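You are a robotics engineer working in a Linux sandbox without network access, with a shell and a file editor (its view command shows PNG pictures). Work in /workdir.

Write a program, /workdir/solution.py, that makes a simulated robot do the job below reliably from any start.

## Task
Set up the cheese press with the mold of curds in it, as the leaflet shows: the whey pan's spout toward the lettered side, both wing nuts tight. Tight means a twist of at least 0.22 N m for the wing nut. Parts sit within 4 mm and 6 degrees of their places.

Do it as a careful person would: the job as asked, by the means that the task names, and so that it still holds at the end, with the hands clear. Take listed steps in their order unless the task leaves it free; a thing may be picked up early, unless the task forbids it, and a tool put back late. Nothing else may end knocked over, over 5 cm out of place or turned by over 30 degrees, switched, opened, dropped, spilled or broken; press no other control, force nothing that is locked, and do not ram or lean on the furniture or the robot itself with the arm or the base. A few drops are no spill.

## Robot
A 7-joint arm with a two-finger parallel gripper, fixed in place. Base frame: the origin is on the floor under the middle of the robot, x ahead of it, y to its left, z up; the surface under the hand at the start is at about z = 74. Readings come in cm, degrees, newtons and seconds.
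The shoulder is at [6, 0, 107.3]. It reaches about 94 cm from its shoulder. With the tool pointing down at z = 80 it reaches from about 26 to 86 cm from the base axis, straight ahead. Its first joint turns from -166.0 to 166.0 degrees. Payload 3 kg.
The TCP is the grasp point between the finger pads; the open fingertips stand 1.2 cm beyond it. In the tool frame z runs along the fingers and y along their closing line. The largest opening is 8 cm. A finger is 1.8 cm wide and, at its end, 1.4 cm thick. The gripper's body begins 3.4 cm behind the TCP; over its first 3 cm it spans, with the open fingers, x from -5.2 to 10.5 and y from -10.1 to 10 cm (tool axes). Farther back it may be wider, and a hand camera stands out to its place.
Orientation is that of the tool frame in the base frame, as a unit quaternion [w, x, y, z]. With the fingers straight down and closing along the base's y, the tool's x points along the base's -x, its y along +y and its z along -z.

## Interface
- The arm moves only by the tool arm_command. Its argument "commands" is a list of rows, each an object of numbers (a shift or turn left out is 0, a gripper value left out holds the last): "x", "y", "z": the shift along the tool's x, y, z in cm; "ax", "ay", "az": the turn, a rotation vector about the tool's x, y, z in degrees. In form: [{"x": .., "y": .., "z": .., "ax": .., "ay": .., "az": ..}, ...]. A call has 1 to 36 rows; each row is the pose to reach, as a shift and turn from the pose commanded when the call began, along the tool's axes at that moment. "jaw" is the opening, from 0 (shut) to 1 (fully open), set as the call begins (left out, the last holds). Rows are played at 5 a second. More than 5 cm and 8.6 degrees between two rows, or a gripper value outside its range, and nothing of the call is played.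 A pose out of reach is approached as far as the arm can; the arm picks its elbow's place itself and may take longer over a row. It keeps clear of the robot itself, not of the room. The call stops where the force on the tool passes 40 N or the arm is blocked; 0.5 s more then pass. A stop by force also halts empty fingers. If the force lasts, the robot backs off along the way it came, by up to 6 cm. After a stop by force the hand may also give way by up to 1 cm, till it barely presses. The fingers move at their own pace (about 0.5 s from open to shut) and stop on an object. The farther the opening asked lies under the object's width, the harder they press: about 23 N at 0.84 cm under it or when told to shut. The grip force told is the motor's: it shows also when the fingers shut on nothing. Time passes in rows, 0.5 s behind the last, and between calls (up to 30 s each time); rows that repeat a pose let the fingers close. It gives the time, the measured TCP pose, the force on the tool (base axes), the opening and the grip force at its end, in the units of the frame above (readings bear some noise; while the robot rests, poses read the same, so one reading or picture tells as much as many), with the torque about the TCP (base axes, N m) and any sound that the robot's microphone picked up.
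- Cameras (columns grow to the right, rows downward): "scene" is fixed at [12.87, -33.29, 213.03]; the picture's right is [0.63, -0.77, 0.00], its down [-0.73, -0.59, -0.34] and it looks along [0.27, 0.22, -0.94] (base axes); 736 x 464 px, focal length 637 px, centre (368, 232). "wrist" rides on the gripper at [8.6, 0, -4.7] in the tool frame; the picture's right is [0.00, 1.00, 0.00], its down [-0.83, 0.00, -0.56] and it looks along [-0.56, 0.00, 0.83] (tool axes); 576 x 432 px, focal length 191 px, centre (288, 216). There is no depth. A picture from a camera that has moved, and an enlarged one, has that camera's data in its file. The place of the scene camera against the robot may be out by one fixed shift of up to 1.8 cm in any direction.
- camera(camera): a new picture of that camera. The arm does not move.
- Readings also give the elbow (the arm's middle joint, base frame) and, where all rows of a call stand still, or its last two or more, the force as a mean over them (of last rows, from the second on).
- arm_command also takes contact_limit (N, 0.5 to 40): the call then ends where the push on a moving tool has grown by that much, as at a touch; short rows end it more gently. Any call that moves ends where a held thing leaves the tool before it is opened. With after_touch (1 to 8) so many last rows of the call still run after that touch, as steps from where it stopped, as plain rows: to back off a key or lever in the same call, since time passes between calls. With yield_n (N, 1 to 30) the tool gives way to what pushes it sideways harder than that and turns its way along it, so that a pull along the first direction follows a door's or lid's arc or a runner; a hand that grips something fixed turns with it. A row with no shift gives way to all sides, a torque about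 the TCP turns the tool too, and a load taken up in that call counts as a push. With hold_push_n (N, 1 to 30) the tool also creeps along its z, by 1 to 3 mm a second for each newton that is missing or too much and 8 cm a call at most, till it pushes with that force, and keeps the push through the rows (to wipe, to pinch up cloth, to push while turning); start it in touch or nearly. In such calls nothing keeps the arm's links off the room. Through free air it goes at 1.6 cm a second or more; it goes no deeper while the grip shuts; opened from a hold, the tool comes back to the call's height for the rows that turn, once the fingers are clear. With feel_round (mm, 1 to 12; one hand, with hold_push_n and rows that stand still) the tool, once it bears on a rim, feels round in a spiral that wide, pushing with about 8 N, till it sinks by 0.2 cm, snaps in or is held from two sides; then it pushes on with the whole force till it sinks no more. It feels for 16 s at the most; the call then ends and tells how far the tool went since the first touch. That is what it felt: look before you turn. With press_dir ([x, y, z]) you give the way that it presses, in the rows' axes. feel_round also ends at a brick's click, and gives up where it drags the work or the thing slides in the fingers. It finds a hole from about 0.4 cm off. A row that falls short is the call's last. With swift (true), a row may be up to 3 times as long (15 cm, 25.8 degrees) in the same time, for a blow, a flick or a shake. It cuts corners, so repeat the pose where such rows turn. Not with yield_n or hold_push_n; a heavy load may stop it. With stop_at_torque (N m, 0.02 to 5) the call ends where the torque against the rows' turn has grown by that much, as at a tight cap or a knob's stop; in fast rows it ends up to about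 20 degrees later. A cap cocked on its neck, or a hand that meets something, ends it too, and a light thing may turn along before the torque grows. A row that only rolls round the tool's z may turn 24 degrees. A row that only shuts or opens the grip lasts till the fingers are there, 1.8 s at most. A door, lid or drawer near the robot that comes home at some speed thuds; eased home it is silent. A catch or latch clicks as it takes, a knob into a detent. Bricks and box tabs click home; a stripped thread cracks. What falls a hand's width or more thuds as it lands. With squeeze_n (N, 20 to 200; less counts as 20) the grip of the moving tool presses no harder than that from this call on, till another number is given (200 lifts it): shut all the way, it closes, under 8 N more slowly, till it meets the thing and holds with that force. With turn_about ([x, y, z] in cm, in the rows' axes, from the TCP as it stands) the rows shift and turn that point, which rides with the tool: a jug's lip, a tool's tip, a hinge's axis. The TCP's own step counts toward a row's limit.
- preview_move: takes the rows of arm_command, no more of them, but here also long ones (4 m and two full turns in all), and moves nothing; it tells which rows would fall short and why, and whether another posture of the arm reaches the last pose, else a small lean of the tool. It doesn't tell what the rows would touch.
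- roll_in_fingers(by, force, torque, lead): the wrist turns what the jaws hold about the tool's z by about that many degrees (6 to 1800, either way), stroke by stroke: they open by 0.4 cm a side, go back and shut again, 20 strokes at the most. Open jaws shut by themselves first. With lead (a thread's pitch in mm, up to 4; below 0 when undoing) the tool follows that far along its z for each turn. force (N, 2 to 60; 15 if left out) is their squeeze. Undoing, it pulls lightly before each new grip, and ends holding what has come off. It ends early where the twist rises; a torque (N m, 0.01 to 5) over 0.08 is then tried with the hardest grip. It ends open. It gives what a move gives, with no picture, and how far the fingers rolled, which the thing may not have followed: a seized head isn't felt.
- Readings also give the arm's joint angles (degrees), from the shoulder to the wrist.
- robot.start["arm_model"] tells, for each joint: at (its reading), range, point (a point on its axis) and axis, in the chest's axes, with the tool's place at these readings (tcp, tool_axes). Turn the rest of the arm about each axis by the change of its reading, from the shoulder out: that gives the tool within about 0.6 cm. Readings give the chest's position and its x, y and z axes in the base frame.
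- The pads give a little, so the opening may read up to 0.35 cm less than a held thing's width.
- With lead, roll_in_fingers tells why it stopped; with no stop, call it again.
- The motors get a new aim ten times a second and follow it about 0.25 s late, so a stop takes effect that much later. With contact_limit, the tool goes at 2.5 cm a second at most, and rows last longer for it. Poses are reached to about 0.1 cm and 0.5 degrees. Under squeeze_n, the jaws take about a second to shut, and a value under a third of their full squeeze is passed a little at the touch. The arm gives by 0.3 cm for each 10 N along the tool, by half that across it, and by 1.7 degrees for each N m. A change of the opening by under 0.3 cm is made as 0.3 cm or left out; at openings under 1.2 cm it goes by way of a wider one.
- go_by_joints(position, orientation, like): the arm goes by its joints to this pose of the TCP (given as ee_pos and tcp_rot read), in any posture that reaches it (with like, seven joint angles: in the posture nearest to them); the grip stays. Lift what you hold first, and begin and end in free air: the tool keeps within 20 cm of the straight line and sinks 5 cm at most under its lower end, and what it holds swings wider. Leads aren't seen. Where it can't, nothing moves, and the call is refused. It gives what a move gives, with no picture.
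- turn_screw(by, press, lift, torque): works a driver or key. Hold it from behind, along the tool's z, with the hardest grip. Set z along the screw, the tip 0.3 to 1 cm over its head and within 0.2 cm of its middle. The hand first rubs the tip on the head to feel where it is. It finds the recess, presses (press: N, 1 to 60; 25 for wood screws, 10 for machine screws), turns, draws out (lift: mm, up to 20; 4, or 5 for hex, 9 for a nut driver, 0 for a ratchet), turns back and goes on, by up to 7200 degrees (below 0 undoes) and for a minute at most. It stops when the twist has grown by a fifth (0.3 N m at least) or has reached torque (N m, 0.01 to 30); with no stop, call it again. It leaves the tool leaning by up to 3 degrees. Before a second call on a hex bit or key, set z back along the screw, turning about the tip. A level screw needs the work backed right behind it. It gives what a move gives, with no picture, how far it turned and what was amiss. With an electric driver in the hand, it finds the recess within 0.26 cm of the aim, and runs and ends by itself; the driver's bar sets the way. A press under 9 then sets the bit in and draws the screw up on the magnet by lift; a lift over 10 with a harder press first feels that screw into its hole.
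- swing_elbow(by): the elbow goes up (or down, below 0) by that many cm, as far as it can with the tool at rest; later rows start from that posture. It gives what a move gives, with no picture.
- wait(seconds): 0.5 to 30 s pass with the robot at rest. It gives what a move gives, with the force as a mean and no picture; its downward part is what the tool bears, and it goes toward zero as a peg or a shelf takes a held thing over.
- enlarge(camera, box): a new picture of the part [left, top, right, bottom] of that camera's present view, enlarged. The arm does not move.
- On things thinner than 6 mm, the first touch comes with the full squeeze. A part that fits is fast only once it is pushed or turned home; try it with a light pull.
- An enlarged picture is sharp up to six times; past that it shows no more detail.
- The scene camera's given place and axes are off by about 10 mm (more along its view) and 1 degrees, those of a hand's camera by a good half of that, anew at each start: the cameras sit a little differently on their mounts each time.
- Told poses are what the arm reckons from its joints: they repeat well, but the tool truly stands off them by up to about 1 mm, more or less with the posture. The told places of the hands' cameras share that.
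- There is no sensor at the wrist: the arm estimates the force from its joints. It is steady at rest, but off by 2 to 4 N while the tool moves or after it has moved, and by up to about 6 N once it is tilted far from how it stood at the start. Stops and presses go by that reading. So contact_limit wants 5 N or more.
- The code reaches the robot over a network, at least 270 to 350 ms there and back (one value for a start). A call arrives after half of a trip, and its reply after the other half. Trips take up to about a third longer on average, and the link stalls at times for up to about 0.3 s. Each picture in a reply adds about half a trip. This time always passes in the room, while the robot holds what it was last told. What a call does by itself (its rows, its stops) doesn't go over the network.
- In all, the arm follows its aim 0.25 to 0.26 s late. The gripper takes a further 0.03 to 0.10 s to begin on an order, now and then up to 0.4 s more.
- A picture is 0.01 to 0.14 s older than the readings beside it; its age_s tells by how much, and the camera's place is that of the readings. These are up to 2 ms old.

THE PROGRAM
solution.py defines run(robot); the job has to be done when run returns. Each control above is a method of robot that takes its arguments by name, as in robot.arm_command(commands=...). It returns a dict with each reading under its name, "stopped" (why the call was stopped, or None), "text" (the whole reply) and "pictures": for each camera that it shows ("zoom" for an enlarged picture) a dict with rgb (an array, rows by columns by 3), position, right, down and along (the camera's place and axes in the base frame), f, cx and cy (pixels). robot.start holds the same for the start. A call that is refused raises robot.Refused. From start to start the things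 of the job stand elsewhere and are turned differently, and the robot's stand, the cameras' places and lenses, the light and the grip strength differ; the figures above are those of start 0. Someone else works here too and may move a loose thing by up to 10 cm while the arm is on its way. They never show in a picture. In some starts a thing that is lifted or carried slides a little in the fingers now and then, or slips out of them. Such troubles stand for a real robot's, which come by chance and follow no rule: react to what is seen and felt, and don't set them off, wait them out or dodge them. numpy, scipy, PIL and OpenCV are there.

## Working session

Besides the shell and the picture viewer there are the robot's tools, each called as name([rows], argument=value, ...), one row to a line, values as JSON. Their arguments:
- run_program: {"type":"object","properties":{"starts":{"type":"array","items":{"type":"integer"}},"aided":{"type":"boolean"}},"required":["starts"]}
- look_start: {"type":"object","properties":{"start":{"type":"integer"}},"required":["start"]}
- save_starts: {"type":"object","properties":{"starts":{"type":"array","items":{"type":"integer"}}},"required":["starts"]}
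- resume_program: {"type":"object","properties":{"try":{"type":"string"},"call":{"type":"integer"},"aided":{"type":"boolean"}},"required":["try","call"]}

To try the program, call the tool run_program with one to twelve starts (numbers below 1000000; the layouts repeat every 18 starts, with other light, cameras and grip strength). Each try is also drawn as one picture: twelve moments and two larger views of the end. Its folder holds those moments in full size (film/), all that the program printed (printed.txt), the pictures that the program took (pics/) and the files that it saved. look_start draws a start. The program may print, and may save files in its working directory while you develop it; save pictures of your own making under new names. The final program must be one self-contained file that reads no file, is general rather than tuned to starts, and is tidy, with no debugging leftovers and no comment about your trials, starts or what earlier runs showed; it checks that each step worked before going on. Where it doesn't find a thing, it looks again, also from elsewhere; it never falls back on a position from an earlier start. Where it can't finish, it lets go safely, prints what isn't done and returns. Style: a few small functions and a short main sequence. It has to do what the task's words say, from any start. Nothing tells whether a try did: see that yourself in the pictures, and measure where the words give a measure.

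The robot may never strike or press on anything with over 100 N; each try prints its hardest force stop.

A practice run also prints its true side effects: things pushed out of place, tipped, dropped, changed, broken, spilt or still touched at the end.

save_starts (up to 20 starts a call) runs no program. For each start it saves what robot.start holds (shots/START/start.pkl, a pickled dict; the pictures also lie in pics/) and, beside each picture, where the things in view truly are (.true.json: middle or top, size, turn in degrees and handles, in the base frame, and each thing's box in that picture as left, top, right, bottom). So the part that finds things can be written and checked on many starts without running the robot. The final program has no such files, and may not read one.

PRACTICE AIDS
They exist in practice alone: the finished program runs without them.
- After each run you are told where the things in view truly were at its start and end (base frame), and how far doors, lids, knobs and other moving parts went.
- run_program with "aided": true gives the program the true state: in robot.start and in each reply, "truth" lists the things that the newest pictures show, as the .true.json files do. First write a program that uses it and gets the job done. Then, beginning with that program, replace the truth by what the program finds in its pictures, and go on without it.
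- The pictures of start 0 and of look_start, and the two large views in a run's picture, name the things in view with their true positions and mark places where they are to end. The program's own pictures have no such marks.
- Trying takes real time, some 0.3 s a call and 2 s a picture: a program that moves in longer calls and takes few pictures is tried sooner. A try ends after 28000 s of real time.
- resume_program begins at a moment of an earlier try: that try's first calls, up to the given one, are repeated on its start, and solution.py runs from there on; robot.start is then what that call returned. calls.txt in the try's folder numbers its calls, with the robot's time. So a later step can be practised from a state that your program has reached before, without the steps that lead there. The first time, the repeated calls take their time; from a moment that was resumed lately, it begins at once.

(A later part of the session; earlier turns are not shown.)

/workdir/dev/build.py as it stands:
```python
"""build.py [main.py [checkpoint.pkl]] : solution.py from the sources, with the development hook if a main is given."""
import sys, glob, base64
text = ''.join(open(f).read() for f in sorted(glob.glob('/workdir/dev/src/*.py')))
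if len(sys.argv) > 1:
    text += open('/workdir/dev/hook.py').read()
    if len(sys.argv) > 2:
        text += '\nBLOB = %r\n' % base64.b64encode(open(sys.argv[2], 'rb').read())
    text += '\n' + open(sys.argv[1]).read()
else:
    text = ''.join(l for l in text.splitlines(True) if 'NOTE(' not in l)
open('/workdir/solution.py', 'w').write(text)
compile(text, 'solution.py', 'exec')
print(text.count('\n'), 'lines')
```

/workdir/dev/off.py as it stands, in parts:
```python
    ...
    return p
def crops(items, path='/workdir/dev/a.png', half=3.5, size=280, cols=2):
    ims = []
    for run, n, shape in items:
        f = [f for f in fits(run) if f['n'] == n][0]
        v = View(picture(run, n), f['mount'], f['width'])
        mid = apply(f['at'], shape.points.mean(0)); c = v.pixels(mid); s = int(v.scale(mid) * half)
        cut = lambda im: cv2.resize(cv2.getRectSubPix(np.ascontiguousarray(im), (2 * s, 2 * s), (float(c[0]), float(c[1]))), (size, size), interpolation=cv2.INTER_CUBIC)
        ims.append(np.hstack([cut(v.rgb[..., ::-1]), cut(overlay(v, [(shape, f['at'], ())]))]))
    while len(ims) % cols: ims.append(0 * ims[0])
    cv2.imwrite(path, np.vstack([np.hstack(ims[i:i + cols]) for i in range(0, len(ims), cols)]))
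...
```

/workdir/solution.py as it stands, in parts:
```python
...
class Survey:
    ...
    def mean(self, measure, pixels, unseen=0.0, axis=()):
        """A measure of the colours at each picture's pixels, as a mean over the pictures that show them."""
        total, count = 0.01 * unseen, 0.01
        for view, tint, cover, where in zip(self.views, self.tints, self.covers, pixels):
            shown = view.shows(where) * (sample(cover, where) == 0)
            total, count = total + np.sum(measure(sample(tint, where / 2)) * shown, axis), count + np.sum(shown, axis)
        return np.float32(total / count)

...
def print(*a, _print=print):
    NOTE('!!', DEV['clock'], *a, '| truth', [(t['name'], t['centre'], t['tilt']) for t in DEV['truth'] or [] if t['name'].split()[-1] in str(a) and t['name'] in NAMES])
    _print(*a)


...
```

resume_program(try="069_start153", call=374, aided=true)

```text
start 153: the program ran to its end; ended at 1666 s after 379 calls; force stops 0; side effects: none; picture: runs/070_start153/film.png
truly, at the start (base frame, cm): cheese press middle [55.6, -3.8, 85.5], turned 51.0 degrees; whey pan middle [45.0, 22.5, 75.0], turned -84.0 degrees; cheese mold middle [38.7, -31.6, 78.1], turned -151.0 degrees; follower disc middle [58.4, -31.6, 75.6], turned -80.0 degrees; pusher block middle [43.7, 38.1, 76.2], turned 134.0 degrees; pressure bar middle [60.0, 27.7, 74.9], turned -92.0 degrees; press spring middle [35.8, -19.2, 75.7], turned -19.0 degrees; press spring middle [51.9, -44.5, 75.7], turned 22.0 degrees; top bar middle [68.5, 25.3, 74.8], turned 101.0 degrees; wing nut middle [78.8, 8.1, 75.2], turned 42.0 degrees; wing nut middle [68.2, -29.1, 75.2], turned -78.0 degrees; leaflet middle [85.0, -34.4, 87.3], turned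 -96.0 degrees
truly, at the end (base frame, cm): cheese press middle [55.6, -3.8, 85.5], turned 51.0 degrees; whey pan middle [57.2, -5.1, 78.4], turned 51.0 degrees; cheese mold middle [55.9, -4.0, 81.8], turned -116.0 degrees; follower disc middle [55.8, -4.1, 84.8], turned -44.0 degrees; pusher block middle [55.9, -4.1, 86.7], turned 98.0 degrees; pressure bar middle [55.9, -4.0, 89.8], turned -128.0 degrees; press spring middle [50.0, -11.3, 92.4], turned 4.0 degrees; press spring middle [61.9, 3.3, 92.4], turned 73.0 degrees; top bar middle [56.0, -4.1, 94.9], turned 51.0 degrees; wing nut middle [61.8, 3.4, 96.9], turned 180.0 degrees; wing nut middle [49.9, -11.4, 96.9], turned -109.0 degrees
Again: the wing nut is not where it was.
Again: the arm did not arrive (stopped in row 4: the force on the tool changed by as much as was asked; the commanded pose now lies on the row's line, as far along as the tool got).
Again: the arm did not arrive (stopped in row 5: the force on the tool changed by as much as was asked; the commanded pose now lies on the row's line, as far along as the tool got).
Again: the arm did not arrive (stopped in row 13: the held thing left the tool; the commanded pose is now the measured one).
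Again: the arm did not arrive (stopped in row 10: the held thing left the tool; the commanded pose is now the measured one).
Again: the arm did not arrive (stopped in row 6: the held thing left the tool; the commanded pose is now the measured one).
DONE
```

```bash
cd /workdir; cp -r dev/src dev/src_v11; python3 dev/build.py; awk 'length>120' solution.py; grep -n "NOTE\|DEV\|open(\|truth" solution.py; python3 -m pyflakes solution.py 2>&1 | head -5; md5sum solution.py
```

```text
1615 lines
python3.13: No module named pyflakes
ac45a91b65bf3d70d4be7f4624b74603  solution.py
```

run_program(starts=[158,159,160,161,162,163,164,165,166,167,168,169])

```text
start 158: the program ran to its end; ended at 1237 s after 573 calls; force stops 0; side effects: none; picture: runs/071_start158/film.png
truly, at the start (base frame, cm): cheese press middle [45.9, 6.1, 85.5], turned 174.0 degrees; whey pan middle [39.4, 26.6, 75.0], turned -86.0 degrees; cheese mold middle [43.7, -20.5, 78.1], turned -5.0 degrees; follower disc middle [57.9, -40.8, 75.6], turned 117.0 degrees; pusher block middle [34.7, 45.5, 76.2], turned 157.0 degrees; pressure bar middle [53.1, 34.5, 74.9], turned -81.0 degrees; press spring middle [45.6, -32.6, 75.7], turned -111.0 degrees; press spring middle [40.9, -9.7, 75.7], turned 162.0 degrees; top bar middle [67.5, 36.2, 74.8], turned -116.0 degrees; wing nut middle [56.4, -8.0, 75.2], turned -143.0 degrees; wing nut middle [54.5, -15.2, 75.2], turned -23.0 degrees; leaflet middle [71.8, -9.9, 87.3], turned -92.0 degrees
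truly, at the end (base frame, cm): cheese press middle [45.9, 6.1, 85.5], turned 174.0 degrees; whey pan middle [46.1, 7.9, 78.4], turned 173.0 degrees; cheese mold middle [45.9, 6.3, 81.8], turned 34.0 degrees; follower disc middle [46.0, 6.3, 84.8], turned -161.0 degrees; pusher block middle [46.0, 6.2, 86.7], turned 106.0 degrees; pressure bar middle [45.9, 6.3, 89.8], turned 174.0 degrees; top bar middle [45.9, 6.2, 94.9], turned 174.0 degrees; wing nut middle [36.4, 7.3, 96.9], turned 98.0 degrees; wing nut middle [55.3, 5.3, 96.9], turned 4.0 degrees
Again: the follower disc is not where it was.
Again: the arm did not arrive (stopped in row 4: the held thing left the tool; the commanded pose is now the measured one).
The press is set up and both wing nuts are tight.

start 159: the program ran to its end; ended at 1386 s after 622 calls; force stops 0; side effects: none; picture: runs/071_start159/film.png
truly, at the start (base frame, cm): cheese press middle [40.2, 34.8, 85.5], turned -47.0 degrees; whey pan middle [17.6, 48.9, 75.0], turned -119.0 degrees; cheese mold middle [51.2, 12.8, 78.1], turned 32.0 degrees; follower disc middle [77.9, 10.3, 75.6], turned -175.0 degrees; pusher block middle [28.6, 57.6, 76.2], turned -75.0 degrees; pressure bar middle [25.8, 76.1, 74.9], turned 52.0 degrees; press spring middle [57.0, 46.0, 75.7], turned -143.0 degrees; press spring middle [61.5, 20.2, 75.7], turned -64.0 degrees; top bar middle [44.6, 67.6, 74.8], turned 147.0 degrees; wing nut middle [63.3, 31.9, 75.2], turned -135.0 degrees; wing nut middle [70.0, 23.3, 75.2], turned 108.0 degrees
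truly, at the end (base frame, cm): cheese press middle [40.2, 34.8, 85.5], turned -47.0 degrees; whey pan middle [38.8, 33.4, 78.4], turned -47.0 degrees; cheese mold middle [40.0, 34.6, 81.8], turned 92.0 degrees; follower disc middle [40.1, 34.7, 84.8], turned -120.0 degrees; pusher block middle [40.1, 34.7, 86.7], turned -92.0 degrees; pressure bar middle [40.0, 34.6, 89.8], turned -48.0 degrees; press spring middle [33.6, 41.5, 92.4], turned -129.0 degrees; press spring middle [46.4, 27.6, 92.4], turned 67.0 degrees; top bar middle [39.9, 34.7, 94.9], turned 133.0 degrees; wing nut middle [46.5, 27.7, 96.9], turned 67.0 degrees; wing nut middle [33.6, 41.6, 96.9], turned 51.0 degrees
Again: the follower disc is not between the fingers.
Again: the arm did not arrive (stopped in row 5: the held thing left the tool; the commanded pose is now the measured one).
The press is set up and both wing nuts are tight.

start 160: the program ran to its end; ended at 1276 s after 566 calls; force stops 0; side effects: none; picture: runs/071_start160/film.png
truly, at the start (base frame, cm): cheese press middle [41.7, 34.3, 85.5], turned 25.0 degrees; whey pan middle [23.9, 48.7, 75.0], turned -68.0 degrees; cheese mold middle [54.3, 15.4, 78.1], turned -35.0 degrees; follower disc middle [68.3, 0.4, 75.6], turned -163.0 degrees; pusher block middle [13.3, 63.3, 76.2], turned 134.0 degrees; pressure bar middle [43.9, 75.9, 74.9], turned 140.0 degrees; press spring middle [62.4, 8.2, 75.7], turned -42.0 degrees; press spring middle [54.2, 49.8, 75.7], turned 137.0 degrees; top bar middle [40.7, 65.0, 74.8], turned -48.0 degrees; wing nut middle [65.9, 24.7, 75.2], turned 107.0 degrees; wing nut middle [70.3, 14.9, 75.2], turned 56.0 degrees
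truly, at the end (base frame, cm): cheese press middle [41.7, 34.3, 85.5], turned 25.0 degrees; whey pan middle [42.5, 32.6, 78.4], turned 25.0 degrees; cheese mold middle [41.8, 34.1, 81.8], turned -9.0 degrees; follower disc middle [41.8, 34.2, 84.8], turned -108.0 degrees; pusher block middle [41.8, 34.2, 86.7], turned 99.0 degrees; pressure bar middle [41.9, 34.2, 89.8], turned -155.0 degrees; press spring middle [33.4, 30.2, 92.4], turned -2.0 degrees; press spring middle [50.4, 38.2, 92.4], turned 163.0 degrees; top bar middle [41.8, 34.2, 94.9], turned -155.0 degrees; wing nut middle [33.2, 30.1, 96.9], turned -137.0 degrees; wing nut middle [50.5, 38.1, 96.9], turned 131.0 degrees
The press is set up and both wing nuts are tight.

start 161: the program ran to its end; ended at 1340 s after 637 calls; force stops 0; side effects: none; picture: runs/071_start161/film.png
truly, at the start (base frame, cm): cheese press middle [44.8, 3.9, 85.5], turned 92.0 degrees; whey pan middle [36.9, 28.8, 75.0], turned 76.0 degrees; cheese mold middle [57.8, -23.1, 78.1], turned 90.0 degrees; follower disc middle [52.7, -44.7, 75.6], turned -94.0 degrees; pusher block middle [47.7, 41.8, 76.2], turned 112.0 degrees; pressure bar middle [71.6, 15.8, 74.9], turned 11.0 degrees; press spring middle [66.8, -15.8, 75.7], turned 80.0 degrees; press spring middle [67.0, -30.3, 75.7], turned 41.0 degrees; top bar middle [60.3, 31.1, 74.8], turned -13.0 degrees; wing nut middle [38.5, -25.8, 75.2], turned 85.0 degrees; wing nut middle [39.8, -44.8, 75.2], turned -167.0 degrees
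truly, at the end (base frame, cm): cheese press middle [44.8, 3.9, 85.5], turned 92.0 degrees; whey pan middle [46.8, 4.0, 78.4], turned 92.0 degrees; cheese mold middle [45.1, 3.8, 81.8], turned -165.0 degrees; follower disc middle [45.1, 3.8, 84.8], turned -17.0 degrees; pusher block middle [45.1, 3.8, 86.7], turned 80.0 degrees; pressure bar middle [45.2, 3.9, 89.8], turned -88.0 degrees; top bar middle [45.1, 3.9, 94.9], turned 91.0 degrees; wing nut middle [45.3, -5.6, 96.9], turned 82.0 degrees; wing nut middle [44.8, 13.4, 96.9], turned 14.0 degrees
Again: the mold is not between the fingers.
Again: the arm did not arrive (stopped in row 7: the held thing left the tool; the commanded pose is now the measured one).
Again: the arm did not arrive (stopped in row 5: the held thing left the tool; the commanded pose is now the measured one).
Again: the arm did not arrive (stopped in row 10: the held thing left the tool; the commanded pose is now the measured one).
The press is set up and both wing nuts are tight.

start 162: the program ran to its end; ended at 1156 s after 544 calls; force stops 0; side effects: none; picture: runs/071_start162/film.png
truly, at the start (base frame, cm): cheese press middle [47.3, 4.0, 85.5], turned -90.0 degrees; whey pan middle [39.8, 31.8, 75.0], turned 33.0 degrees; cheese mold middle [41.9, -18.3, 78.1], turned -29.0 degrees; follower disc middle [40.5, -40.3, 75.6], turned 78.0 degrees; pusher block middle [45.0, 49.0, 76.2], turned 13.0 degrees; pressure bar middle [54.6, 34.6, 74.9], turned -88.0 degrees; press spring middle [34.7, -7.1, 75.7], turned 166.0 degrees; press spring middle [59.7, -9.7, 75.7], turned -70.0 degrees; top bar middle [62.1, 27.2, 74.8], turned -97.0 degrees; wing nut middle [61.0, -21.9, 75.2], turned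 139.0 degrees; wing nut middle [58.8, -32.3, 75.2], turned -102.0 degrees
truly, at the end (base frame, cm): cheese press middle [47.3, 4.0, 85.5], turned -90.0 degrees; whey pan middle [45.4, 3.9, 78.4], turned -90.0 degrees; cheese mold middle [46.9, 4.0, 81.8], turned 17.0 degrees; follower disc middle [46.9, 4.0, 84.8], turned 153.0 degrees; pusher block middle [46.9, 4.0, 86.7], turned -32.0 degrees; pressure bar middle [46.9, 3.9, 89.8], turned -90.0 degrees; press spring middle [46.9, -5.5, 92.4], turned 152.0 degrees; top bar middle [46.9, 4.1, 94.9], turned -90.0 degrees; wing nut middle [47.0, -5.5, 96.9], turned 170.0 degrees; wing nut middle [47.0, 13.5, 96.9], turned -70.0 degrees
The press is set up and both wing nuts are tight.

start 163: the program ran to its end; ended at 1600 s after 718 calls; force stops 0; side effects: none; picture: runs/071_start163/film.png
truly, at the start (base frame, cm): cheese press middle [36.8, 40.2, 85.5], turned 113.0 degrees; whey pan middle [8.3, 52.9, 75.0], turned -37.0 degrees; cheese mold middle [59.9, 2.0, 78.1], turned -78.0 degrees; follower disc middle [66.6, 23.0, 75.6], turned -134.0 degrees; pusher block middle [2.7, 70.4, 76.2], turned -10.0 degrees; pressure bar middle [14.6, 72.9, 74.9], turned 139.0 degrees; press spring middle [59.3, 31.2, 75.7], turned 116.0 degrees; press spring middle [78.1, 28.2, 75.7], turned 149.0 degrees; top bar middle [37.4, 67.0, 74.8], turned 149.0 degrees; wing nut middle [54.6, 50.7, 75.2], turned 83.0 degrees; wing nut middle [61.9, 37.0, 75.2], turned 87.0 degrees
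truly, at the end (base frame, cm): cheese press middle [36.8, 40.2, 85.5], turned 113.0 degrees; whey pan middle [38.6, 41.0, 78.4], turned 113.0 degrees; cheese mold middle [37.1, 40.3, 81.8], turned -23.0 degrees; follower disc middle [37.2, 40.4, 84.8], turned -110.0 degrees; pusher block middle [37.1, 40.4, 86.7], turned -61.0 degrees; pressure bar middle [37.1, 40.3, 89.8], turned 114.0 degrees; press spring middle [33.3, 49.1, 92.4], turned 143.0 degrees; press spring middle [40.9, 31.7, 92.4], turned 175.0 degrees; top bar middle [37.2, 40.4, 94.9], turned 113.0 degrees; wing nut middle [33.3, 49.0, 96.9], turned 58.0 degrees; wing nut middle [40.8, 31.6, 96.9], turned 120.0 degrees
Again: the pusher block is not where it was.
Again: the arm did not arrive (stopped in row 10: the held thing left the tool; the commanded pose is now the measured one).
Again: the arm did not arrive (stopped in row 10: the held thing left the tool; the commanded pose is now the measured one).
The press is set up and both wing nuts are tight.

start 164: the program ran to its end; ended at 1409 s after 671 calls; force stops 0; side effects: none; picture: runs/071_start164/film.png
truly, at the start (base frame, cm): cheese press middle [50.6, 43.1, 85.5], turned 131.0 degrees; whey pan middle [24.5, 51.9, 75.0], turned 72.0 degrees; cheese mold middle [53.6, 15.1, 78.1], turned -151.0 degrees; follower disc middle [70.9, 10.3, 75.6], turned 74.0 degrees; pusher block middle [13.2, 71.6, 76.2], turned -19.0 degrees; pressure bar middle [29.3, 69.0, 74.9], turned -44.0 degrees; press spring middle [59.2, 55.3, 75.7], turned 62.0 degrees; press spring middle [48.0, 27.4, 75.7], turned -171.0 degrees; top bar middle [36.8, 78.2, 74.8], turned 138.0 degrees; wing nut middle [78.6, 27.9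, 75.2], turned -71.0 degrees; wing nut middle [69.3, 33.0, 75.2], turned -81.0 degrees
truly, at the end (base frame, cm): cheese press middle [50.6, 43.1, 85.5], turned 131.0 degrees; whey pan middle [52.1, 44.4, 78.4], turned 131.0 degrees; cheese mold middle [50.9, 43.2, 81.9], turned -90.0 degrees; follower disc middle [51.0, 43.2, 84.8], turned 130.0 degrees; pusher block middle [51.0, 43.3, 86.8], turned -53.0 degrees; pressure bar middle [51.0, 43.2, 89.9], turned -49.0 degrees; press spring middle [57.1, 36.0, 92.5], turned 104.0 degrees; press spring middle [44.5, 50.3, 92.5], turned 2.0 degrees; top bar middle [50.9, 43.2, 95.0], turned -48.0 degrees; wing nut middle [57.1, 36.1, 97.0], turned -106.0 degrees; wing nut middle [44.6, 50.4, 97.0], turned 157.0 degrees
Again: the whey pan is not between the fingers.
Again: the mold is not in the fingers as it was.
Again: the arm did not arrive (stopped in row 3: the held thing left the tool; the commanded pose is now the measured one).
Again: the arm did not arrive (stopped in row 5: the held thing left the tool; the commanded pose is now the measured one).
Again: the arm did not arrive (stopped in row 7: the held thing left the tool; the commanded pose is now the measured one).
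The press is set up and both wing nuts are tight.

start 165: the program ran to its end; ended at 1191 s after 555 calls; force stops 0; side effects: none; picture: runs/071_start165/film.png
truly, at the start (base frame, cm): cheese press middle [22.3, 41.4, 85.5], turned -37.0 degrees; whey pan middle [7.9, 59.4, 75.0], turned -48.0 degrees; cheese mold middle [40.3, 24.9, 78.1], turned 115.0 degrees; follower disc middle [56.0, 16.5, 75.6], turned -11.0 degrees; pusher block middle [1.0, 73.4, 76.2], turned -33.0 degrees; pressure bar middle [12.1, 73.1, 74.9], turned -42.0 degrees; press spring middle [24.5, 60.4, 75.7], turned 139.0 degrees; press spring middle [38.0, 64.2, 75.7], turned 95.0 degrees; top bar middle [27.8, 77.8, 74.8], turned -48.0 degrees; wing nut middle [66.8, 21.4, 75.2], turned 25.0 degrees; wing nut middle [53.4, 36.6, 75.2], turned 126.0 degrees
truly, at the end (base frame, cm): cheese press middle [22.3, 41.4, 85.5], turned -37.0 degrees; whey pan middle [21.1, 40.0, 78.4], turned -37.0 degrees; cheese mold middle [22.1, 41.2, 81.8], turned 152.0 degrees; follower disc middle [22.2, 41.4, 84.8], turned 42.0 degrees; pusher block middle [22.2, 41.4, 86.7], turned -71.0 degrees; pressure bar middle [22.1, 41.2, 89.8], turned -37.0 degrees; press spring middle [29.7, 35.4, 92.4], turned 117.0 degrees; press spring middle [14.5, 46.9, 92.4], turned 59.0 degrees; top bar middle [22.0, 41.2, 94.9], turned 143.0 degrees; wing nut middle [29.7, 35.5, 96.9], turned 50.0 degrees; wing nut middle [14.5, 47.0, 96.9], turned 165.0 degrees
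The press is set up and both wing nuts are tight.

start 166: the program ran to its end; ended at 1207 s after 573 calls; force stops 0; side effects: none; picture: runs/071_start166/film.png
truly, at the start (base frame, cm): cheese press middle [36.8, 33.0, 85.5], turned -44.0 degrees; whey pan middle [18.7, 47.8, 75.0], turned -31.0 degrees; cheese mold middle [57.5, 22.0, 78.1], turned -26.0 degrees; follower disc middle [56.8, 3.0, 75.6], turned -53.0 degrees; pusher block middle [5.2, 57.0, 76.2], turned -135.0 degrees; pressure bar middle [29.2, 63.1, 74.9], turned -72.0 degrees; press spring middle [33.3, 20.2, 75.7], turned 168.0 degrees; press spring middle [76.0, 2.1, 75.7], turned -33.0 degrees; top bar middle [50.2, 56.3, 74.8], turned -155.0 degrees; wing nut middle [54.0, 36.9, 75.2], turned -154.0 degrees; wing nut middle [69.2, 17.6, 75.2], turned -162.0 degrees; leaflet middle [80.4, 41.2, 87.3], turned -42.0 degrees
truly, at the end (base frame, cm): cheese press middle [36.8, 33.0, 85.5], turned -45.0 degrees; whey pan middle [35.5, 31.7, 78.4], turned -45.0 degrees; cheese mold middle [36.7, 32.8, 81.8], turned 64.0 degrees; follower disc middle [36.7, 32.8, 84.8], turned 8.0 degrees; pusher block middle [36.7, 32.8, 86.7], turned -165.0 degrees; pressure bar middle [36.7, 32.8, 89.8], turned -45.0 degrees; press spring middle [43.4, 26.1, 92.4], turned 168.0 degrees; top bar middle [36.5, 32.7, 94.9], turned -45.0 degrees; wing nut middle [43.4, 26.1, 96.9], turned 29.0 degrees; wing nut middle [29.9, 39.5, 96.9], turned 146.0 degrees
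The press is set up and both wing nuts are tight.

start 167: the program ran to its end; ended at 1318 s after 624 calls; force stops 0; side effects: none; picture: runs/071_start167/film.png
truly, at the start (base frame, cm): cheese press middle [35.5, 46.6, 85.5], turned -67.0 degrees; whey pan middle [7.5, 64.5, 75.0], turned 160.0 degrees; cheese mold middle [49.3, 23.3, 78.1], turned -50.0 degrees; follower disc middle [56.4, 11.3, 75.6], turned -22.0 degrees; pusher block middle [-0.2, 76.0, 76.2], turned 41.0 degrees; pressure bar middle [19.3, 73.9, 74.9], turned -50.0 degrees; press spring middle [28.6, 29.2, 75.7], turned 98.0 degrees; press spring middle [42.7, 61.8, 75.7], turned 137.0 degrees; top bar middle [35.9, 78.4, 74.8], turned -22.0 degrees; wing nut middle [60.2, 27.8, 75.2], turned -53.0 degrees; wing nut middle [59.9, 37.5, 75.2], turned 63.0 degrees
truly, at the end (base frame, cm): cheese press middle [35.5, 46.6, 85.5], turned -68.0 degrees; whey pan middle [33.7, 45.9, 78.4], turned -67.0 degrees; cheese mold middle [35.3, 46.6, 81.8], turned -27.0 degrees; follower disc middle [35.4, 46.6, 84.8], turned 30.0 degrees; pusher block middle [35.3, 46.6, 86.7], turned 6.0 degrees; pressure bar middle [35.3, 46.6, 89.8], turned -67.0 degrees; press spring middle [31.8, 55.3, 92.4], turned 106.0 degrees; press spring middle [39.0, 37.8, 92.4], turned 175.0 degrees; top bar middle [35.3, 46.7, 94.9], turned -67.0 degrees; wing nut middle [31.7, 55.3, 96.9], turned 60.0 degrees; wing nut middle [38.9, 37.7, 96.9], turned 129.0 degrees
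Again: the pusher block is not where it was.
Again: the top bar is not where it was.
The press is set up and both wing nuts are tight.

start 168: the program ran to its end; ended at 1232 s after 560 calls; force stops 0; side effects: none; picture: runs/071_start168/film.png
truly, at the start (base frame, cm): cheese press middle [50.2, -6.4, 85.5], turned -17.0 degrees; whey pan middle [38.5, 24.6, 75.0], turned -83.0 degrees; cheese mold middle [37.1, -45.4, 78.1], turned -97.0 degrees; follower disc middle [54.2, -36.6, 75.6], turned 52.0 degrees; pusher block middle [45.7, 43.2, 76.2], turned 133.0 degrees; pressure bar middle [53.4, 25.2, 74.9], turned -77.0 degrees; press spring middle [32.5, -20.9, 75.7], turned 66.0 degrees; press spring middle [65.6, -33.6, 75.7], turned 168.0 degrees; top bar middle [64.0, 25.9, 74.8], turned 81.0 degrees; wing nut middle [38.7, -23.6, 75.2], turned 65.0 degrees; wing nut middle [52.4, -23.1, 75.2], turned -160.0 degrees
truly, at the end (base frame, cm): cheese press middle [50.2, -6.4, 85.5], turned -17.0 degrees; whey pan middle [49.8, -8.3, 78.4], turned -16.0 degrees; cheese mold middle [50.2, -6.8, 81.8], turned -56.0 degrees; follower disc middle [50.3, -6.7, 84.8], turned 80.0 degrees; pusher block middle [50.2, -6.7, 86.7], turned 72.0 degrees; pressure bar middle [50.2, -6.7, 89.8], turned 164.0 degrees; top bar middle [50.1, -6.8, 94.9], turned -17.0 degrees; wing nut middle [41.1, -3.9, 96.9], turned 77.0 degrees; wing nut middle [59.3, -9.4, 96.9], turned 167.0 degrees
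The press is set up and both wing nuts are tight.

start 169: the program ran to its end; ended at 1324 s after 632 calls; force stops 0; side effects: none; picture: runs/071_start169/film.png
truly, at the start (base frame, cm): cheese press middle [40.0, 41.8, 85.5], turned -50.0 degrees; whey pan middle [14.8, 55.0, 75.0], turned 60.0 degrees; cheese mold middle [60.5, 21.9, 78.1], turned -128.0 degrees; follower disc middle [65.6, 2.4, 75.6], turned -101.0 degrees; pusher block middle [43.5, 76.2, 76.2], turned 148.0 degrees; pressure bar middle [15.7, 74.1, 74.9], turned -52.0 degrees; press spring middle [57.9, 42.9, 75.7], turned -58.0 degrees; press spring middle [71.1, 12.2, 75.7], turned 57.0 degrees; top bar middle [30.7, 70.5, 74.8], turned -48.0 degrees; wing nut middle [59.5, 51.2, 75.2], turned 35.0 degrees; wing nut middle [75.9, 15.5, 75.2], turned -170.0 degrees
truly, at the end (base frame, cm): cheese press middle [40.0, 41.8, 85.5], turned -50.0 degrees; whey pan middle [38.6, 40.6, 78.4], turned -50.0 degrees; cheese mold middle [39.8, 41.7, 81.8], turned -74.0 degrees; follower disc middle [39.9, 41.7, 84.8], turned -32.0 degrees; pusher block middle [39.9, 41.8, 86.7], turned -21.0 degrees; pressure bar middle [39.8, 41.6, 89.8], turned -49.0 degrees; press spring middle [45.8, 34.4, 92.4], turned -25.0 degrees; press spring middle [33.7, 48.8, 92.4], turned 119.0 degrees; top bar middle [39.7, 41.7, 94.9], turned -50.0 degrees; wing nut middle [33.7, 48.9, 96.9], turned -36.0 degrees; wing nut middle [45.9, 34.4, 96.9], turned -142.0 degrees
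Again: the arm did not arrive (stopped in row 8: the held thing left the tool; the commanded pose is now the measured one).
Again: the arm did not arrive (stopped in row 6: the held thing left the tool; the commanded pose is now the measured one).
Again: the arm did not arrive (stopped in row 6: the held thing left the tool; the commanded pose is now the measured one).
Again: the arm did not arrive (stopped in row 6: the held thing left the tool; the commanded pose is now the measured one).
The press is set up and both wing nuts are tight.
```

```bash
cd /workdir; md5sum solution.py runs/071_start158/solution.py; cp solution.py dev/final_v11.py; cat > dev/t44.py <<'E'
import numpy as np
# press, pan, mold, follower, pusher, pressure bar, top bar, nuts, springs: (x, y, yaw)
R = {
158: [(45.9,6.1,174),(46.1,7.9,173),(45.9,6.3),(46.0,6.3),(46.0,6.2),(45.9,6.3,174),(45.9,6.2,174),[(36.4,7.3),(55.3,5.3)],[]],
159: [(40.2,34.8,-47),(38.8,33.4,-47),(40.0,34.6),(40.1,34.7),(40.1,34.7),(40.0,34.6,-48),(39.9,34.7,133),[(46.5,27.7),(33.6,41.6)],[(33.6,41.5),(46.4,27.6)]],
160: [(41.7,34.3,25),(42.5,32.6,25),(41.8,34.1),(41.8,34.2),(41.8,34.2),(41.9,34.2,-155),(41.8,34.2,-155),[(33.2,30.1),(50.5,38.1)],[(33.4,30.2),(50.4,38.2)]],
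161: [(44.8,3.9,92),(46.8,4.0,92),(45.1,3.8),(45.1,3.8),(45.1,3.8),(45.2,3.9,-88),(45.1,3.9,91),[(45.3,-5.6),(44.8,13.4)],[]],
162: [(47.3,4.0,-90),(45.4,3.9,-90),(46.9,4.0),(46.9,4.0),(46.9,4.0),(46.9,3.9,-90),(46.9,4.1,-90),[(47.0,-5.5),(47.0,13.5)],[(46.9,-5.5)]],
163: [(36.8,40.2,113),(38.6,41.0,113),(37.1,40.3),(37.2,40.4),(37.1,40.4),(37.1,40.3,114),(37.2,40.4,113),[(33.3,49.0),(40.8,31.6)],[(33.3,49.1),(40.9,31.7)]],
164: [(50.6,43.1,131),(52.1,44.4,131),(50.9,43.2),(51.0,43.2),(51.0,43.3),(51.0,43.2,-49),(50.9,43.2,-48),[(57.1,36.1),(44.6,50.4)],[(57.1,36.0),(44.5,50.3)]],
165: [(22.3,41.4,-37),(21.1,40.0,-37),(22.1,41.2),(22.2,41.4),(22.2,41.4),(22.1,41.2,-37),(22.0,41.2,143),[(29.7,35.5),(14.5,47.0)],[(29.7,35.4),(14.5,46.9)]],
166: [(36.8,33.0,-45),(35.5,31.7,-45),(36.7,32.8),(36.7,32.8),(36.7,32.8),(36.7,32.8,-45),(36.5,32.7,-45),[(43.4,26.1),(29.9,39.5)],[(43.4,26.1)]],
167: [(35.5,46.6,-68),(33.7,45.9,-67),(35.3,46.6),(35.4,46.6),(35.3,46.6),(35.3,46.6,-67),(35.3,46.7,-67),[(31.7,55.3),(38.9,37.7)],[(31.8,55.3),(39.0,37.8)]],
168: [(50.2,-6.4,-17),(49.8,-8.3,-16),(50.2,-6.8),(50.3,-6.7),(50.2,-6.7),(50.2,-6.7,164),(50.1,-6.8,-17),[(41.1,-3.9),(59.3,-9.4)],[]],
169: [(40.0,41.8,-50),(38.6,40.6,-50),(39.8,41.7),(39.9,41.7),(39.9,41.8),(39.8,41.6,-49),(39.7,41.7,-50),[(33.7,48.9),(45.9,34.4)],[(45.8,34.4),(33.7,48.8)]]}
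d = lambda a: np.array([np.cos(np.radians(a)), np.sin(np.radians(a))])
for n, (pr, pan, mo, fo, pu, pb, tb, nuts, sp) in R.items():
    o = np.mean(nuts, 0); ex, ey = d(pr[2]), d(pr[2] + 90)
    off = lambda p, q=o: 10 * np.linalg.norm(np.array(p[:2]) - q)
    w = lambda a, p: abs((a + p / 2) % p - p / 2)
    print(n, 'mm: pan %.1f mold %.1f follower %.1f pusher %.1f bar %.1f top %.1f' % (off(np.array(pan[:2]) + 1.65 * d(pan[2] + 90)), off(mo), off(fo), off(pu), off(pb), off(tb)),
          'springs', ['%.1f' % min(off(s, np.array(k)) for k in nuts) for s in sp], '| deg: pan', w(pan[2] - pr[2], 360), 'bars', w(pb[2] - pr[2], 180), w(tb[2] - pr[2], 180))
E
python3 dev/t44.py; python3 - <<'E'
import glob, os, cv2, numpy as np, json
# the last picture in each try that was taken from high over the press
ims=[]
for n in (158,161,162,166,168,164):
    im=cv2.imread(f'/workdir/runs/071_start{n}/film.png'); h,w=im.shape[:2]
    c=im[600:, 690:1230]; c=cv2.resize(c,(540,400)); cv2.putText(c,str(n),(5,25),0,0.8,(0,255,255),2); ims.append(c)
cv2.imwrite('/workdir/dev/a.png',np.vstack([np.hstack(ims[:3]),np.hstack(ims[3:])]))
E
```

```text
ac45a91b65bf3d70d4be7f4624b74603  solution.py
ac45a91b65bf3d70d4be7f4624b74603  runs/071_start158/solution.py
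158 mm: pan 0.6 mold 0.5 follower 1.5 pusher 1.8 bar 0.5 top 1.1 springs [] | deg: pan 1.0 bars 0.0 0.0
159 mm: pan 1.3 mold 0.7 follower 0.7 pusher 0.7 bar 0.7 top 1.6 springs ['1.0', '1.4'] | deg: pan 0.0 bars 1.0 0.0
160 mm: pan 0.5 mold 0.5 follower 1.1 pusher 1.1 bar 1.1 top 1.1 springs ['2.2', '1.4'] | deg: pan 0.0 bars 0.0 0.0
161 mm: pan 1.1 mold 1.1 follower 1.1 pusher 1.1 bar 1.5 top 0.5 springs [] | deg: pan 0.0 bars 0.0 1.0
162 mm: pan 1.1 mold 1.0 follower 1.0 pusher 1.0 bar 1.4 top 1.4 springs ['1.0'] | deg: pan 0.0 bars 0.0 0.0
163 mm: pan 0.6 mold 0.5 follower 1.8 pusher 1.1 bar 0.5 top 1.8 springs ['1.0', '1.4'] | deg: pan 0.0 bars 1.0 0.0
164 mm: pan 0.7 mold 0.7 follower 1.6 pusher 1.6 bar 1.6 top 0.7 springs ['1.0', '1.4'] | deg: pan 0.0 bars 0.0 1.0
165 mm: pan 0.7 mold 0.5 follower 1.8 pusher 1.8 bar 0.5 top 1.1 springs ['1.0', '1.0'] | deg: pan 0.0 bars 0.0 0.0
166 mm: pan 0.7 mold 0.5 follower 0.5 pusher 0.5 bar 0.5 top 1.8 springs ['0.0'] | deg: pan 0.0 bars 0.0 0.0
167 mm: pan 0.9 mold 1.0 follower 1.4 pusher 1.0 bar 1.0 top 2.0 springs ['1.0', '1.4'] | deg: pan 1.0 bars 1.0 1.0
168 mm: pan 0.8 mold 1.5 follower 1.1 pusher 0.5 bar 0.5 top 1.8 springs [] | deg: pan 1.0 bars 1.0 0.0
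169 mm: pan 0.6 mold 0.5 follower 1.1 pusher 1.8 bar 0.5 top 1.1 springs ['1.0', '1.0'] | deg: pan 0.0 bars 1.0 0.0
```

View /workdir/dev/a.png

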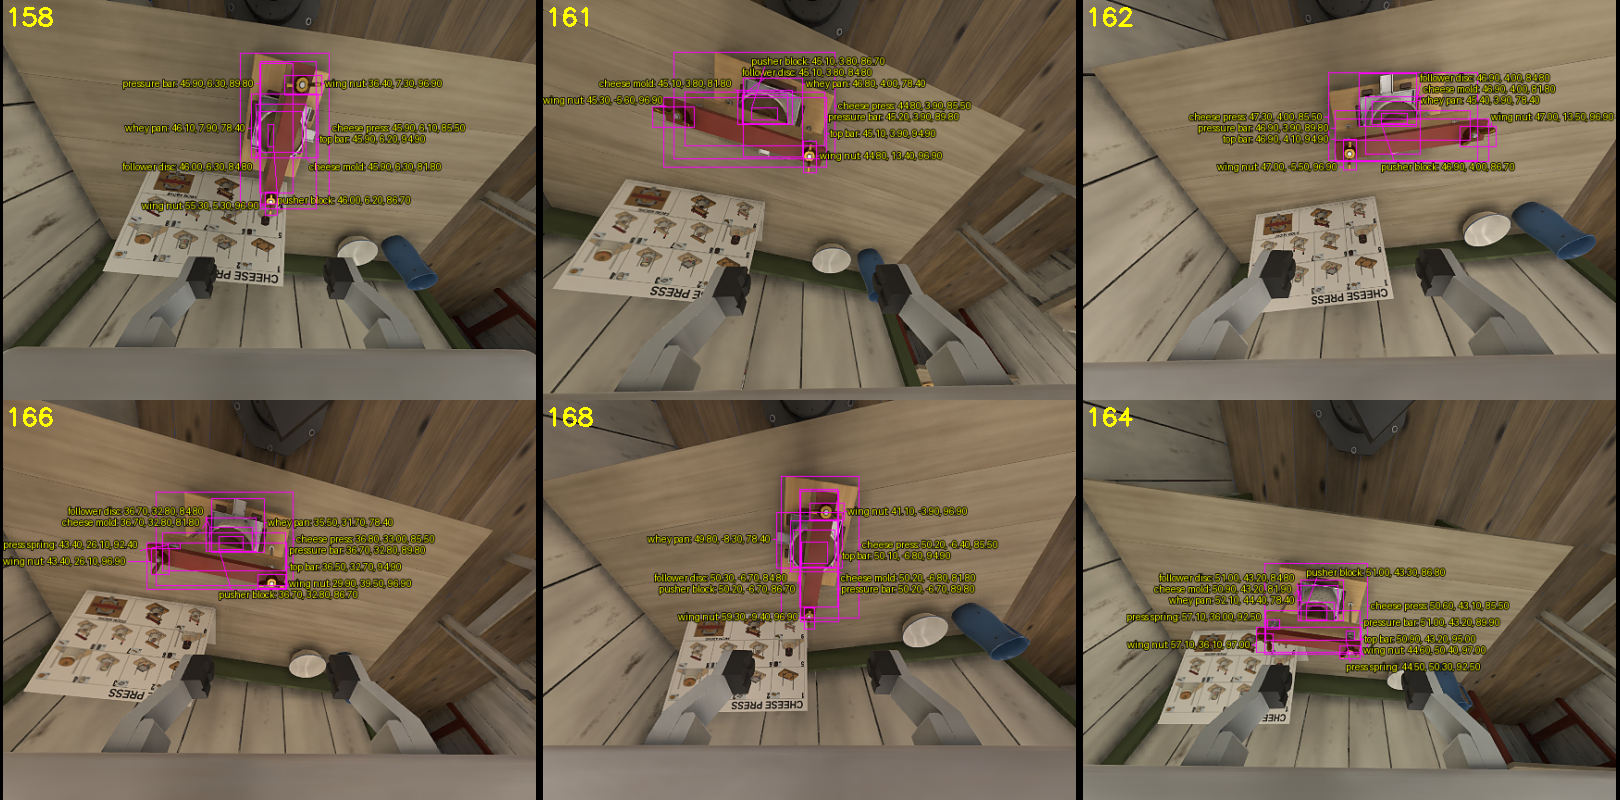

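```bash
cd /workdir && md5sum solution.py dev/final_v11.py && wc -l solution.py && ls runs/071_start164 && tail -n 25 runs/071_start164/calls.txt && echo ---- && cat runs/071_start164/printed.txt
```

```text
ac45a91b65bf3d70d4be7f4624b74603  solution.py
ac45a91b65bf3d70d4be7f4624b74603  dev/final_v11.py
1615 solution.py
calls.txt
film
film.png
pics
printed.txt
solution.py
647 1368.3 s arm_command
648 1369.5 s arm_command
649 1370.7 s arm_command
650 1372.0 s arm_command
651 1373.2 s arm_command
652 1374.6 s arm_command
653 1376.0 s arm_command
654 1382.1 s arm_command
655 1383.5 s go_by_joints
656 1384.8 s arm_command
657 1385.1 s enlarge
658 1385.6 s enlarge
659 1389.2 s arm_command
660 1389.5 s enlarge
661 1391.0 s arm_command
662 1392.1 s arm_command
663 1394.5 s arm_command
664 1397.6 s arm_command
665 1398.8 s arm_command
666 1400.0 s arm_command
667 1401.2 s arm_command
668 1402.6 s arm_command
669 1403.9 s arm_command
670 1405.3 s arm_command
671 1408.4 s arm_command
----
Again: the whey pan is not between the fingers.
Again: the mold is not in the fingers as it was.
Again: the arm did not arrive (stopped in row 3: the held thing left the tool; the commanded pose is now the measured one).
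Again: the arm did not arrive (stopped in row 5: the held thing left the tool; the commanded pose is now the measured one).
Again: the arm did not arrive (stopped in row 7: the held thing left the tool; the commanded pose is now the measured one).
The press is set up and both wing nuts are tight.
```

```bash
cd /workdir && grep -n "^def \|^class " solution.py | head -150; grep -n "open(\|import \|pickle\|truth" solution.py
```

```text
22:def pose(x=0.0, y=0.0, z=0.0, rx=0.0, ry=0.0, rz=0.0):
30:def unpose(t):
34:def inv(t):
38:def apply(t, points):
42:def unit(v):
46:def heading(v):
50:def wrap(angle, period=360):
54:def near(a, b, shift, turn):
59:def apart(a, b):
63:def raised(at, by):
70:def hull(points):
81:def block(xs, ys, zs, chamfer=0.0):
87:def lathe(profile, sides=40, x=0.0):
99:class Shape:
154:def press_shape():
165:def pan_shapes():
172:def bar_shape(width, height):
177:def nut_shape():
183:def on_table(at):
187:def tool_pose(x, y, z, yaw=0.0, tilt=0.0):
193:class Grip:
212:def grips(width, opening, places, tilts=(0,), yaws=(0,), use='seat', rise=0.0, **more):
220:def pinches(opening):
225:def bar_grips(width, height):
236:class Kind:
324:class Thing:
335:def hand_shape(opening):
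352:class View:
426:def edge_field(image, blur):
438:def sample(image, pixels, method=cv2.INTER_LINEAR):
442:def search(shape, at, views, ranges, step, others=(), pivot=None):
471:def fit(shape, at, views, spread=LEVEL, reach=0.3, others=(), pivot=None, mount=None):
516:def locate(kind, at, views, shift, turn=0.0, others=()):
527:def tilt(kind, at, views, others):
543:def paint(mask, pixels, faces):
549:def silhouette(view, shape, at):
553:def widened(mask, cells):
557:def chart_pixels(view, level):
561:def tints(view):
572:def likeness(colours, tint):
581:def bareness(colours):
585:def main_patch(mask):
593:def repeats(found, things):
597:class Survey:
707:class Trouble(Exception):
711:class Arm:
859:def eased(rows):
864:def bearing(at):
870:def polar(at, roll):
878:def unpolar(values):
883:def balls(xs, ys, zs, radius, margin):
891:def hand_balls(opening):
907:class Chain:
968:def hand_room(tools, opening, obstacles):
977:class Stance:
987:class Plan:
995:def kinship(a, b):
1000:def best_stance(chain, tools, grip, obstacles, misses):
1029:class Bench:
1255:class Handling(Bench):
1461:class Job(Handling):
1605:def run(robot):
7:import collections
8:import contextlib
9:import functools
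10:import itertools
11:from dataclasses import dataclass, replace
13:import cv2
14:import numpy as np
15:from scipy.optimize import least_squares
16:from scipy.spatial import ConvexHull, cKDTree
17:from scipy.spatial.transform import Rotation
```

```bash
cd /workdir && sed -n 705,858p solution.py
```

```text
class Trouble(Exception):
    """A step did not work out."""


class Arm:
    """Moves the tool in the base frame and takes pictures; `at` is where the tool is believed to be."""

    def __init__(self, robot):
        self.robot, self.mount, self.bias = robot, np.eye(4), np.zeros(3)
        self.lens = robot.start['pictures']['wrist']
        self.take(robot.start)

    def take(self, reading, aim=None):
        """Readings are noisy, so the aim counts as reached unless they clearly differ from it."""
        self.reading = reading
        w, x, y, z = reading['tcp_rot']
        self.at = pose(*(reading['ee_pos'] + self.bias))
        self.at[:3, :3] = Rotation.from_quat([x, y, z, w]).as_matrix()
        if aim is not None and not reading['stopped'] and near(self.at, aim, 0.25, 1.2):
            self.at = aim
        return reading['stopped']

    @property
    def width(self):
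        return self.reading['grip_width']

    @property
    def holds(self):
        return self.width > 0.12

    @property
    def torque(self):
        return self.reading['moment'][2]

    @property
    def joints(self):
        return np.array(self.reading['joint angles'])

    @property
    def twist(self):
        return polar(self.at, self.joints[6])[3]

    def view(self, picture):
        view = View(picture, self.mount, self.width)
        self.bias += 0.3 * (view.tool[:3, 3] - self.reading['ee_pos'] - self.bias)
        self.at = view.tool
        return view

    def look(self, points=None, margin=1.0):
        """A picture, enlarged so that it holds the points and a margin (cm) round them."""
        if points is not None:
            size = np.array(self.lens['rgb'].shape[1::-1])
            points = apply(inv(self.at @ CAMERA @ self.mount), points)
            depth = np.maximum(points[:, 2:], 1.0)
            pixels = self.lens['f'] * points[:, :2] / depth + size / 2
            slack = self.lens['f'] * margin / depth
            low, high = np.clip((pixels - slack).min(axis=0), 0, size), np.clip((pixels + slack).max(axis=0), 0, size)
            half = size / 2 * max(1 / 6, ((high - low) / size).max())
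            middle = np.clip((low + high) / 2, half, size - half)
            if half[0] < 0.47 * size[0]:
                box = np.r_[middle - half, middle + half].round().tolist()
                return self.view(self.robot.enlarge(camera='wrist', box=box)['pictures']['zoom'])
        return self.view(self.robot.camera(camera='wrist')['pictures']['wrist'])

    def panorama(self):
        """A picture with three times the detail, put together from enlarged parts of evened brightness."""
        whole = self.robot.camera(camera='wrist')['pictures']['wrist']
        rgb = cv2.resize(whole['rgb'], None, fx=3, fy=3, interpolation=cv2.INTER_CUBIC)
        height, width = whole['rgb'].shape[:2]
        for left, top in itertools.product((0, width, 2 * width), (0, height)):
            box = [left / 3, top / 3, (left + width) / 3, (top + height) / 3]
            part = self.robot.enlarge(camera='wrist', box=box)['pictures']['zoom']['rgb']
            tile = rgb[top:top + height, left:left + width]
            wanted, given = (cv2.blur(image + np.float32(5), (81, 81)) for image in (tile, part))
            tile[:] = np.clip(part * wanted / given, 0, 255)
        return self.view({**whole, 'rgb': rgb, **{key: 3 * whole[key] for key in ('f', 'cx', 'cy')}})

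    def play(self, steps, **options):
        rows = [dict(zip(('x', 'y', 'z', 'ax', 'ay', 'az'), map(float, step))) for step in steps]
        try:
            return self.take(self.robot.arm_command(commands=rows, **options), self.at @ pose(*steps[-1]))
        except self.robot.Refused as refusal:
            raise Trouble(f'a move was refused ({refusal})') from None

    def move(self, goal, speed=14.0, **options):
        """A straight move that starts and ends softly (speed in cm/s). Gives why it stopped, if it did."""
        step = unpose(inv(self.at) @ goal)
        rows = min(int(max(np.linalg.norm(step[:3]) * 5 / speed, np.linalg.norm(step[3:]) / 5)) + 1, 36)
        share = np.arange(1, rows + 1) / rows if 'contact_limit' in options else eased(rows)
        return self.play(np.outer(share, step), **options)

    def go(self, goal, speed=14.0):
        """A move through free air."""
        self.move(goal, speed)
        self.expect(goal)

    def sink(self, goal, touch=12):
        """A slow move down among the things, which ends at any touch. One at its very end does no harm."""
        self.move(goal, 2.5, contact_limit=touch)
        if not near(self.at, goal, 0.3, 2.0):
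            self.expect(goal)

    def arc(self, goal, roll, bow):
        """A path round the robot's axis, bowed toward it by some cm, that brings the last joint to about roll."""
        begin, end = polar(self.at, self.joints[6]), polar(goal, roll)
        length = np.abs(end - begin) * [np.radians(max(begin[1], end[1])), 1, 1, 0, 0, 0] + [0, 3 * bow, 0, 0, 0, 0]
        turn = abs(end[0] - begin[0] + end[3] - begin[3]) + np.linalg.norm((end - begin)[4:])
        shares = eased(int(max(np.linalg.norm(length) / 2.8, turn / 5)) + 2)
        path = begin + np.outer(shares, end - begin)
        path[:, 1] = np.maximum(path[:, 1] - bow * np.sin(np.pi * shares), np.minimum(path[:, 1], 38))
        return [unpolar(values) for values in path]

    def glide(self, path):
        for first in range(0, len(path), 36):
            if self.play([unpose(inv(self.at) @ at) for at in path[first:first + 36]]):
                break
        self.expect(path[-1])

    def roll_to(self, twist):
        turn = self.twist - twist
        goal, rows = self.at @ pose(rz=turn), int(abs(turn) / 20) + 1
        self.play([(0, 0, 0, 0, 0, turn * row / rows) for row in range(1, rows + 1)])
        self.expect(goal)

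    def screw(self, angle, pace):
        """Rolls on along a nut's thread, by pace degrees a row. Gives whether the twist ended that early."""
        rows = int(angle / pace) + 1
        for part in np.array_split(np.full(rows, angle / rows), rows // 35 + 1):
            turns = np.cumsum([*part, 0])
            if self.play([(0, 0, PITCH * turn / 360, 0, 0, turn) for turn in turns], stop_at_torque=0.5):
                return True
        return False

    def expect(self, goal):
        if self.reading['stopped'] or not near(self.at, goal, 1.0, 4.0):
            raise Trouble(f'the arm did not arrive ({self.reading["stopped"] or "out of reach"})')

    def swing(self, goal, joints):
        """A move by the joints, into a given posture, if the robot finds a way."""
        x, y, z, w = Rotation.from_matrix(goal[:3, :3]).as_quat().tolist()
        with contextlib.suppress(self.robot.Refused):
            self.take(self.robot.go_by_joints(position=(goal[:3, 3] - self.bias).tolist(), orientation=[w, x, y, z],
                                              like=joints.tolist()), goal)
            self.expect(goal)

    def fingers(self, opening, **options):
        for _ in range(3):
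            halted = self.play(np.zeros((2, 6)), jaw=float(np.clip(opening / 8, 0, 1)), **options)
            if self.reading['finger_force'] > 8 or abs(self.width - opening) < 0.4 and not halted:
                break
```

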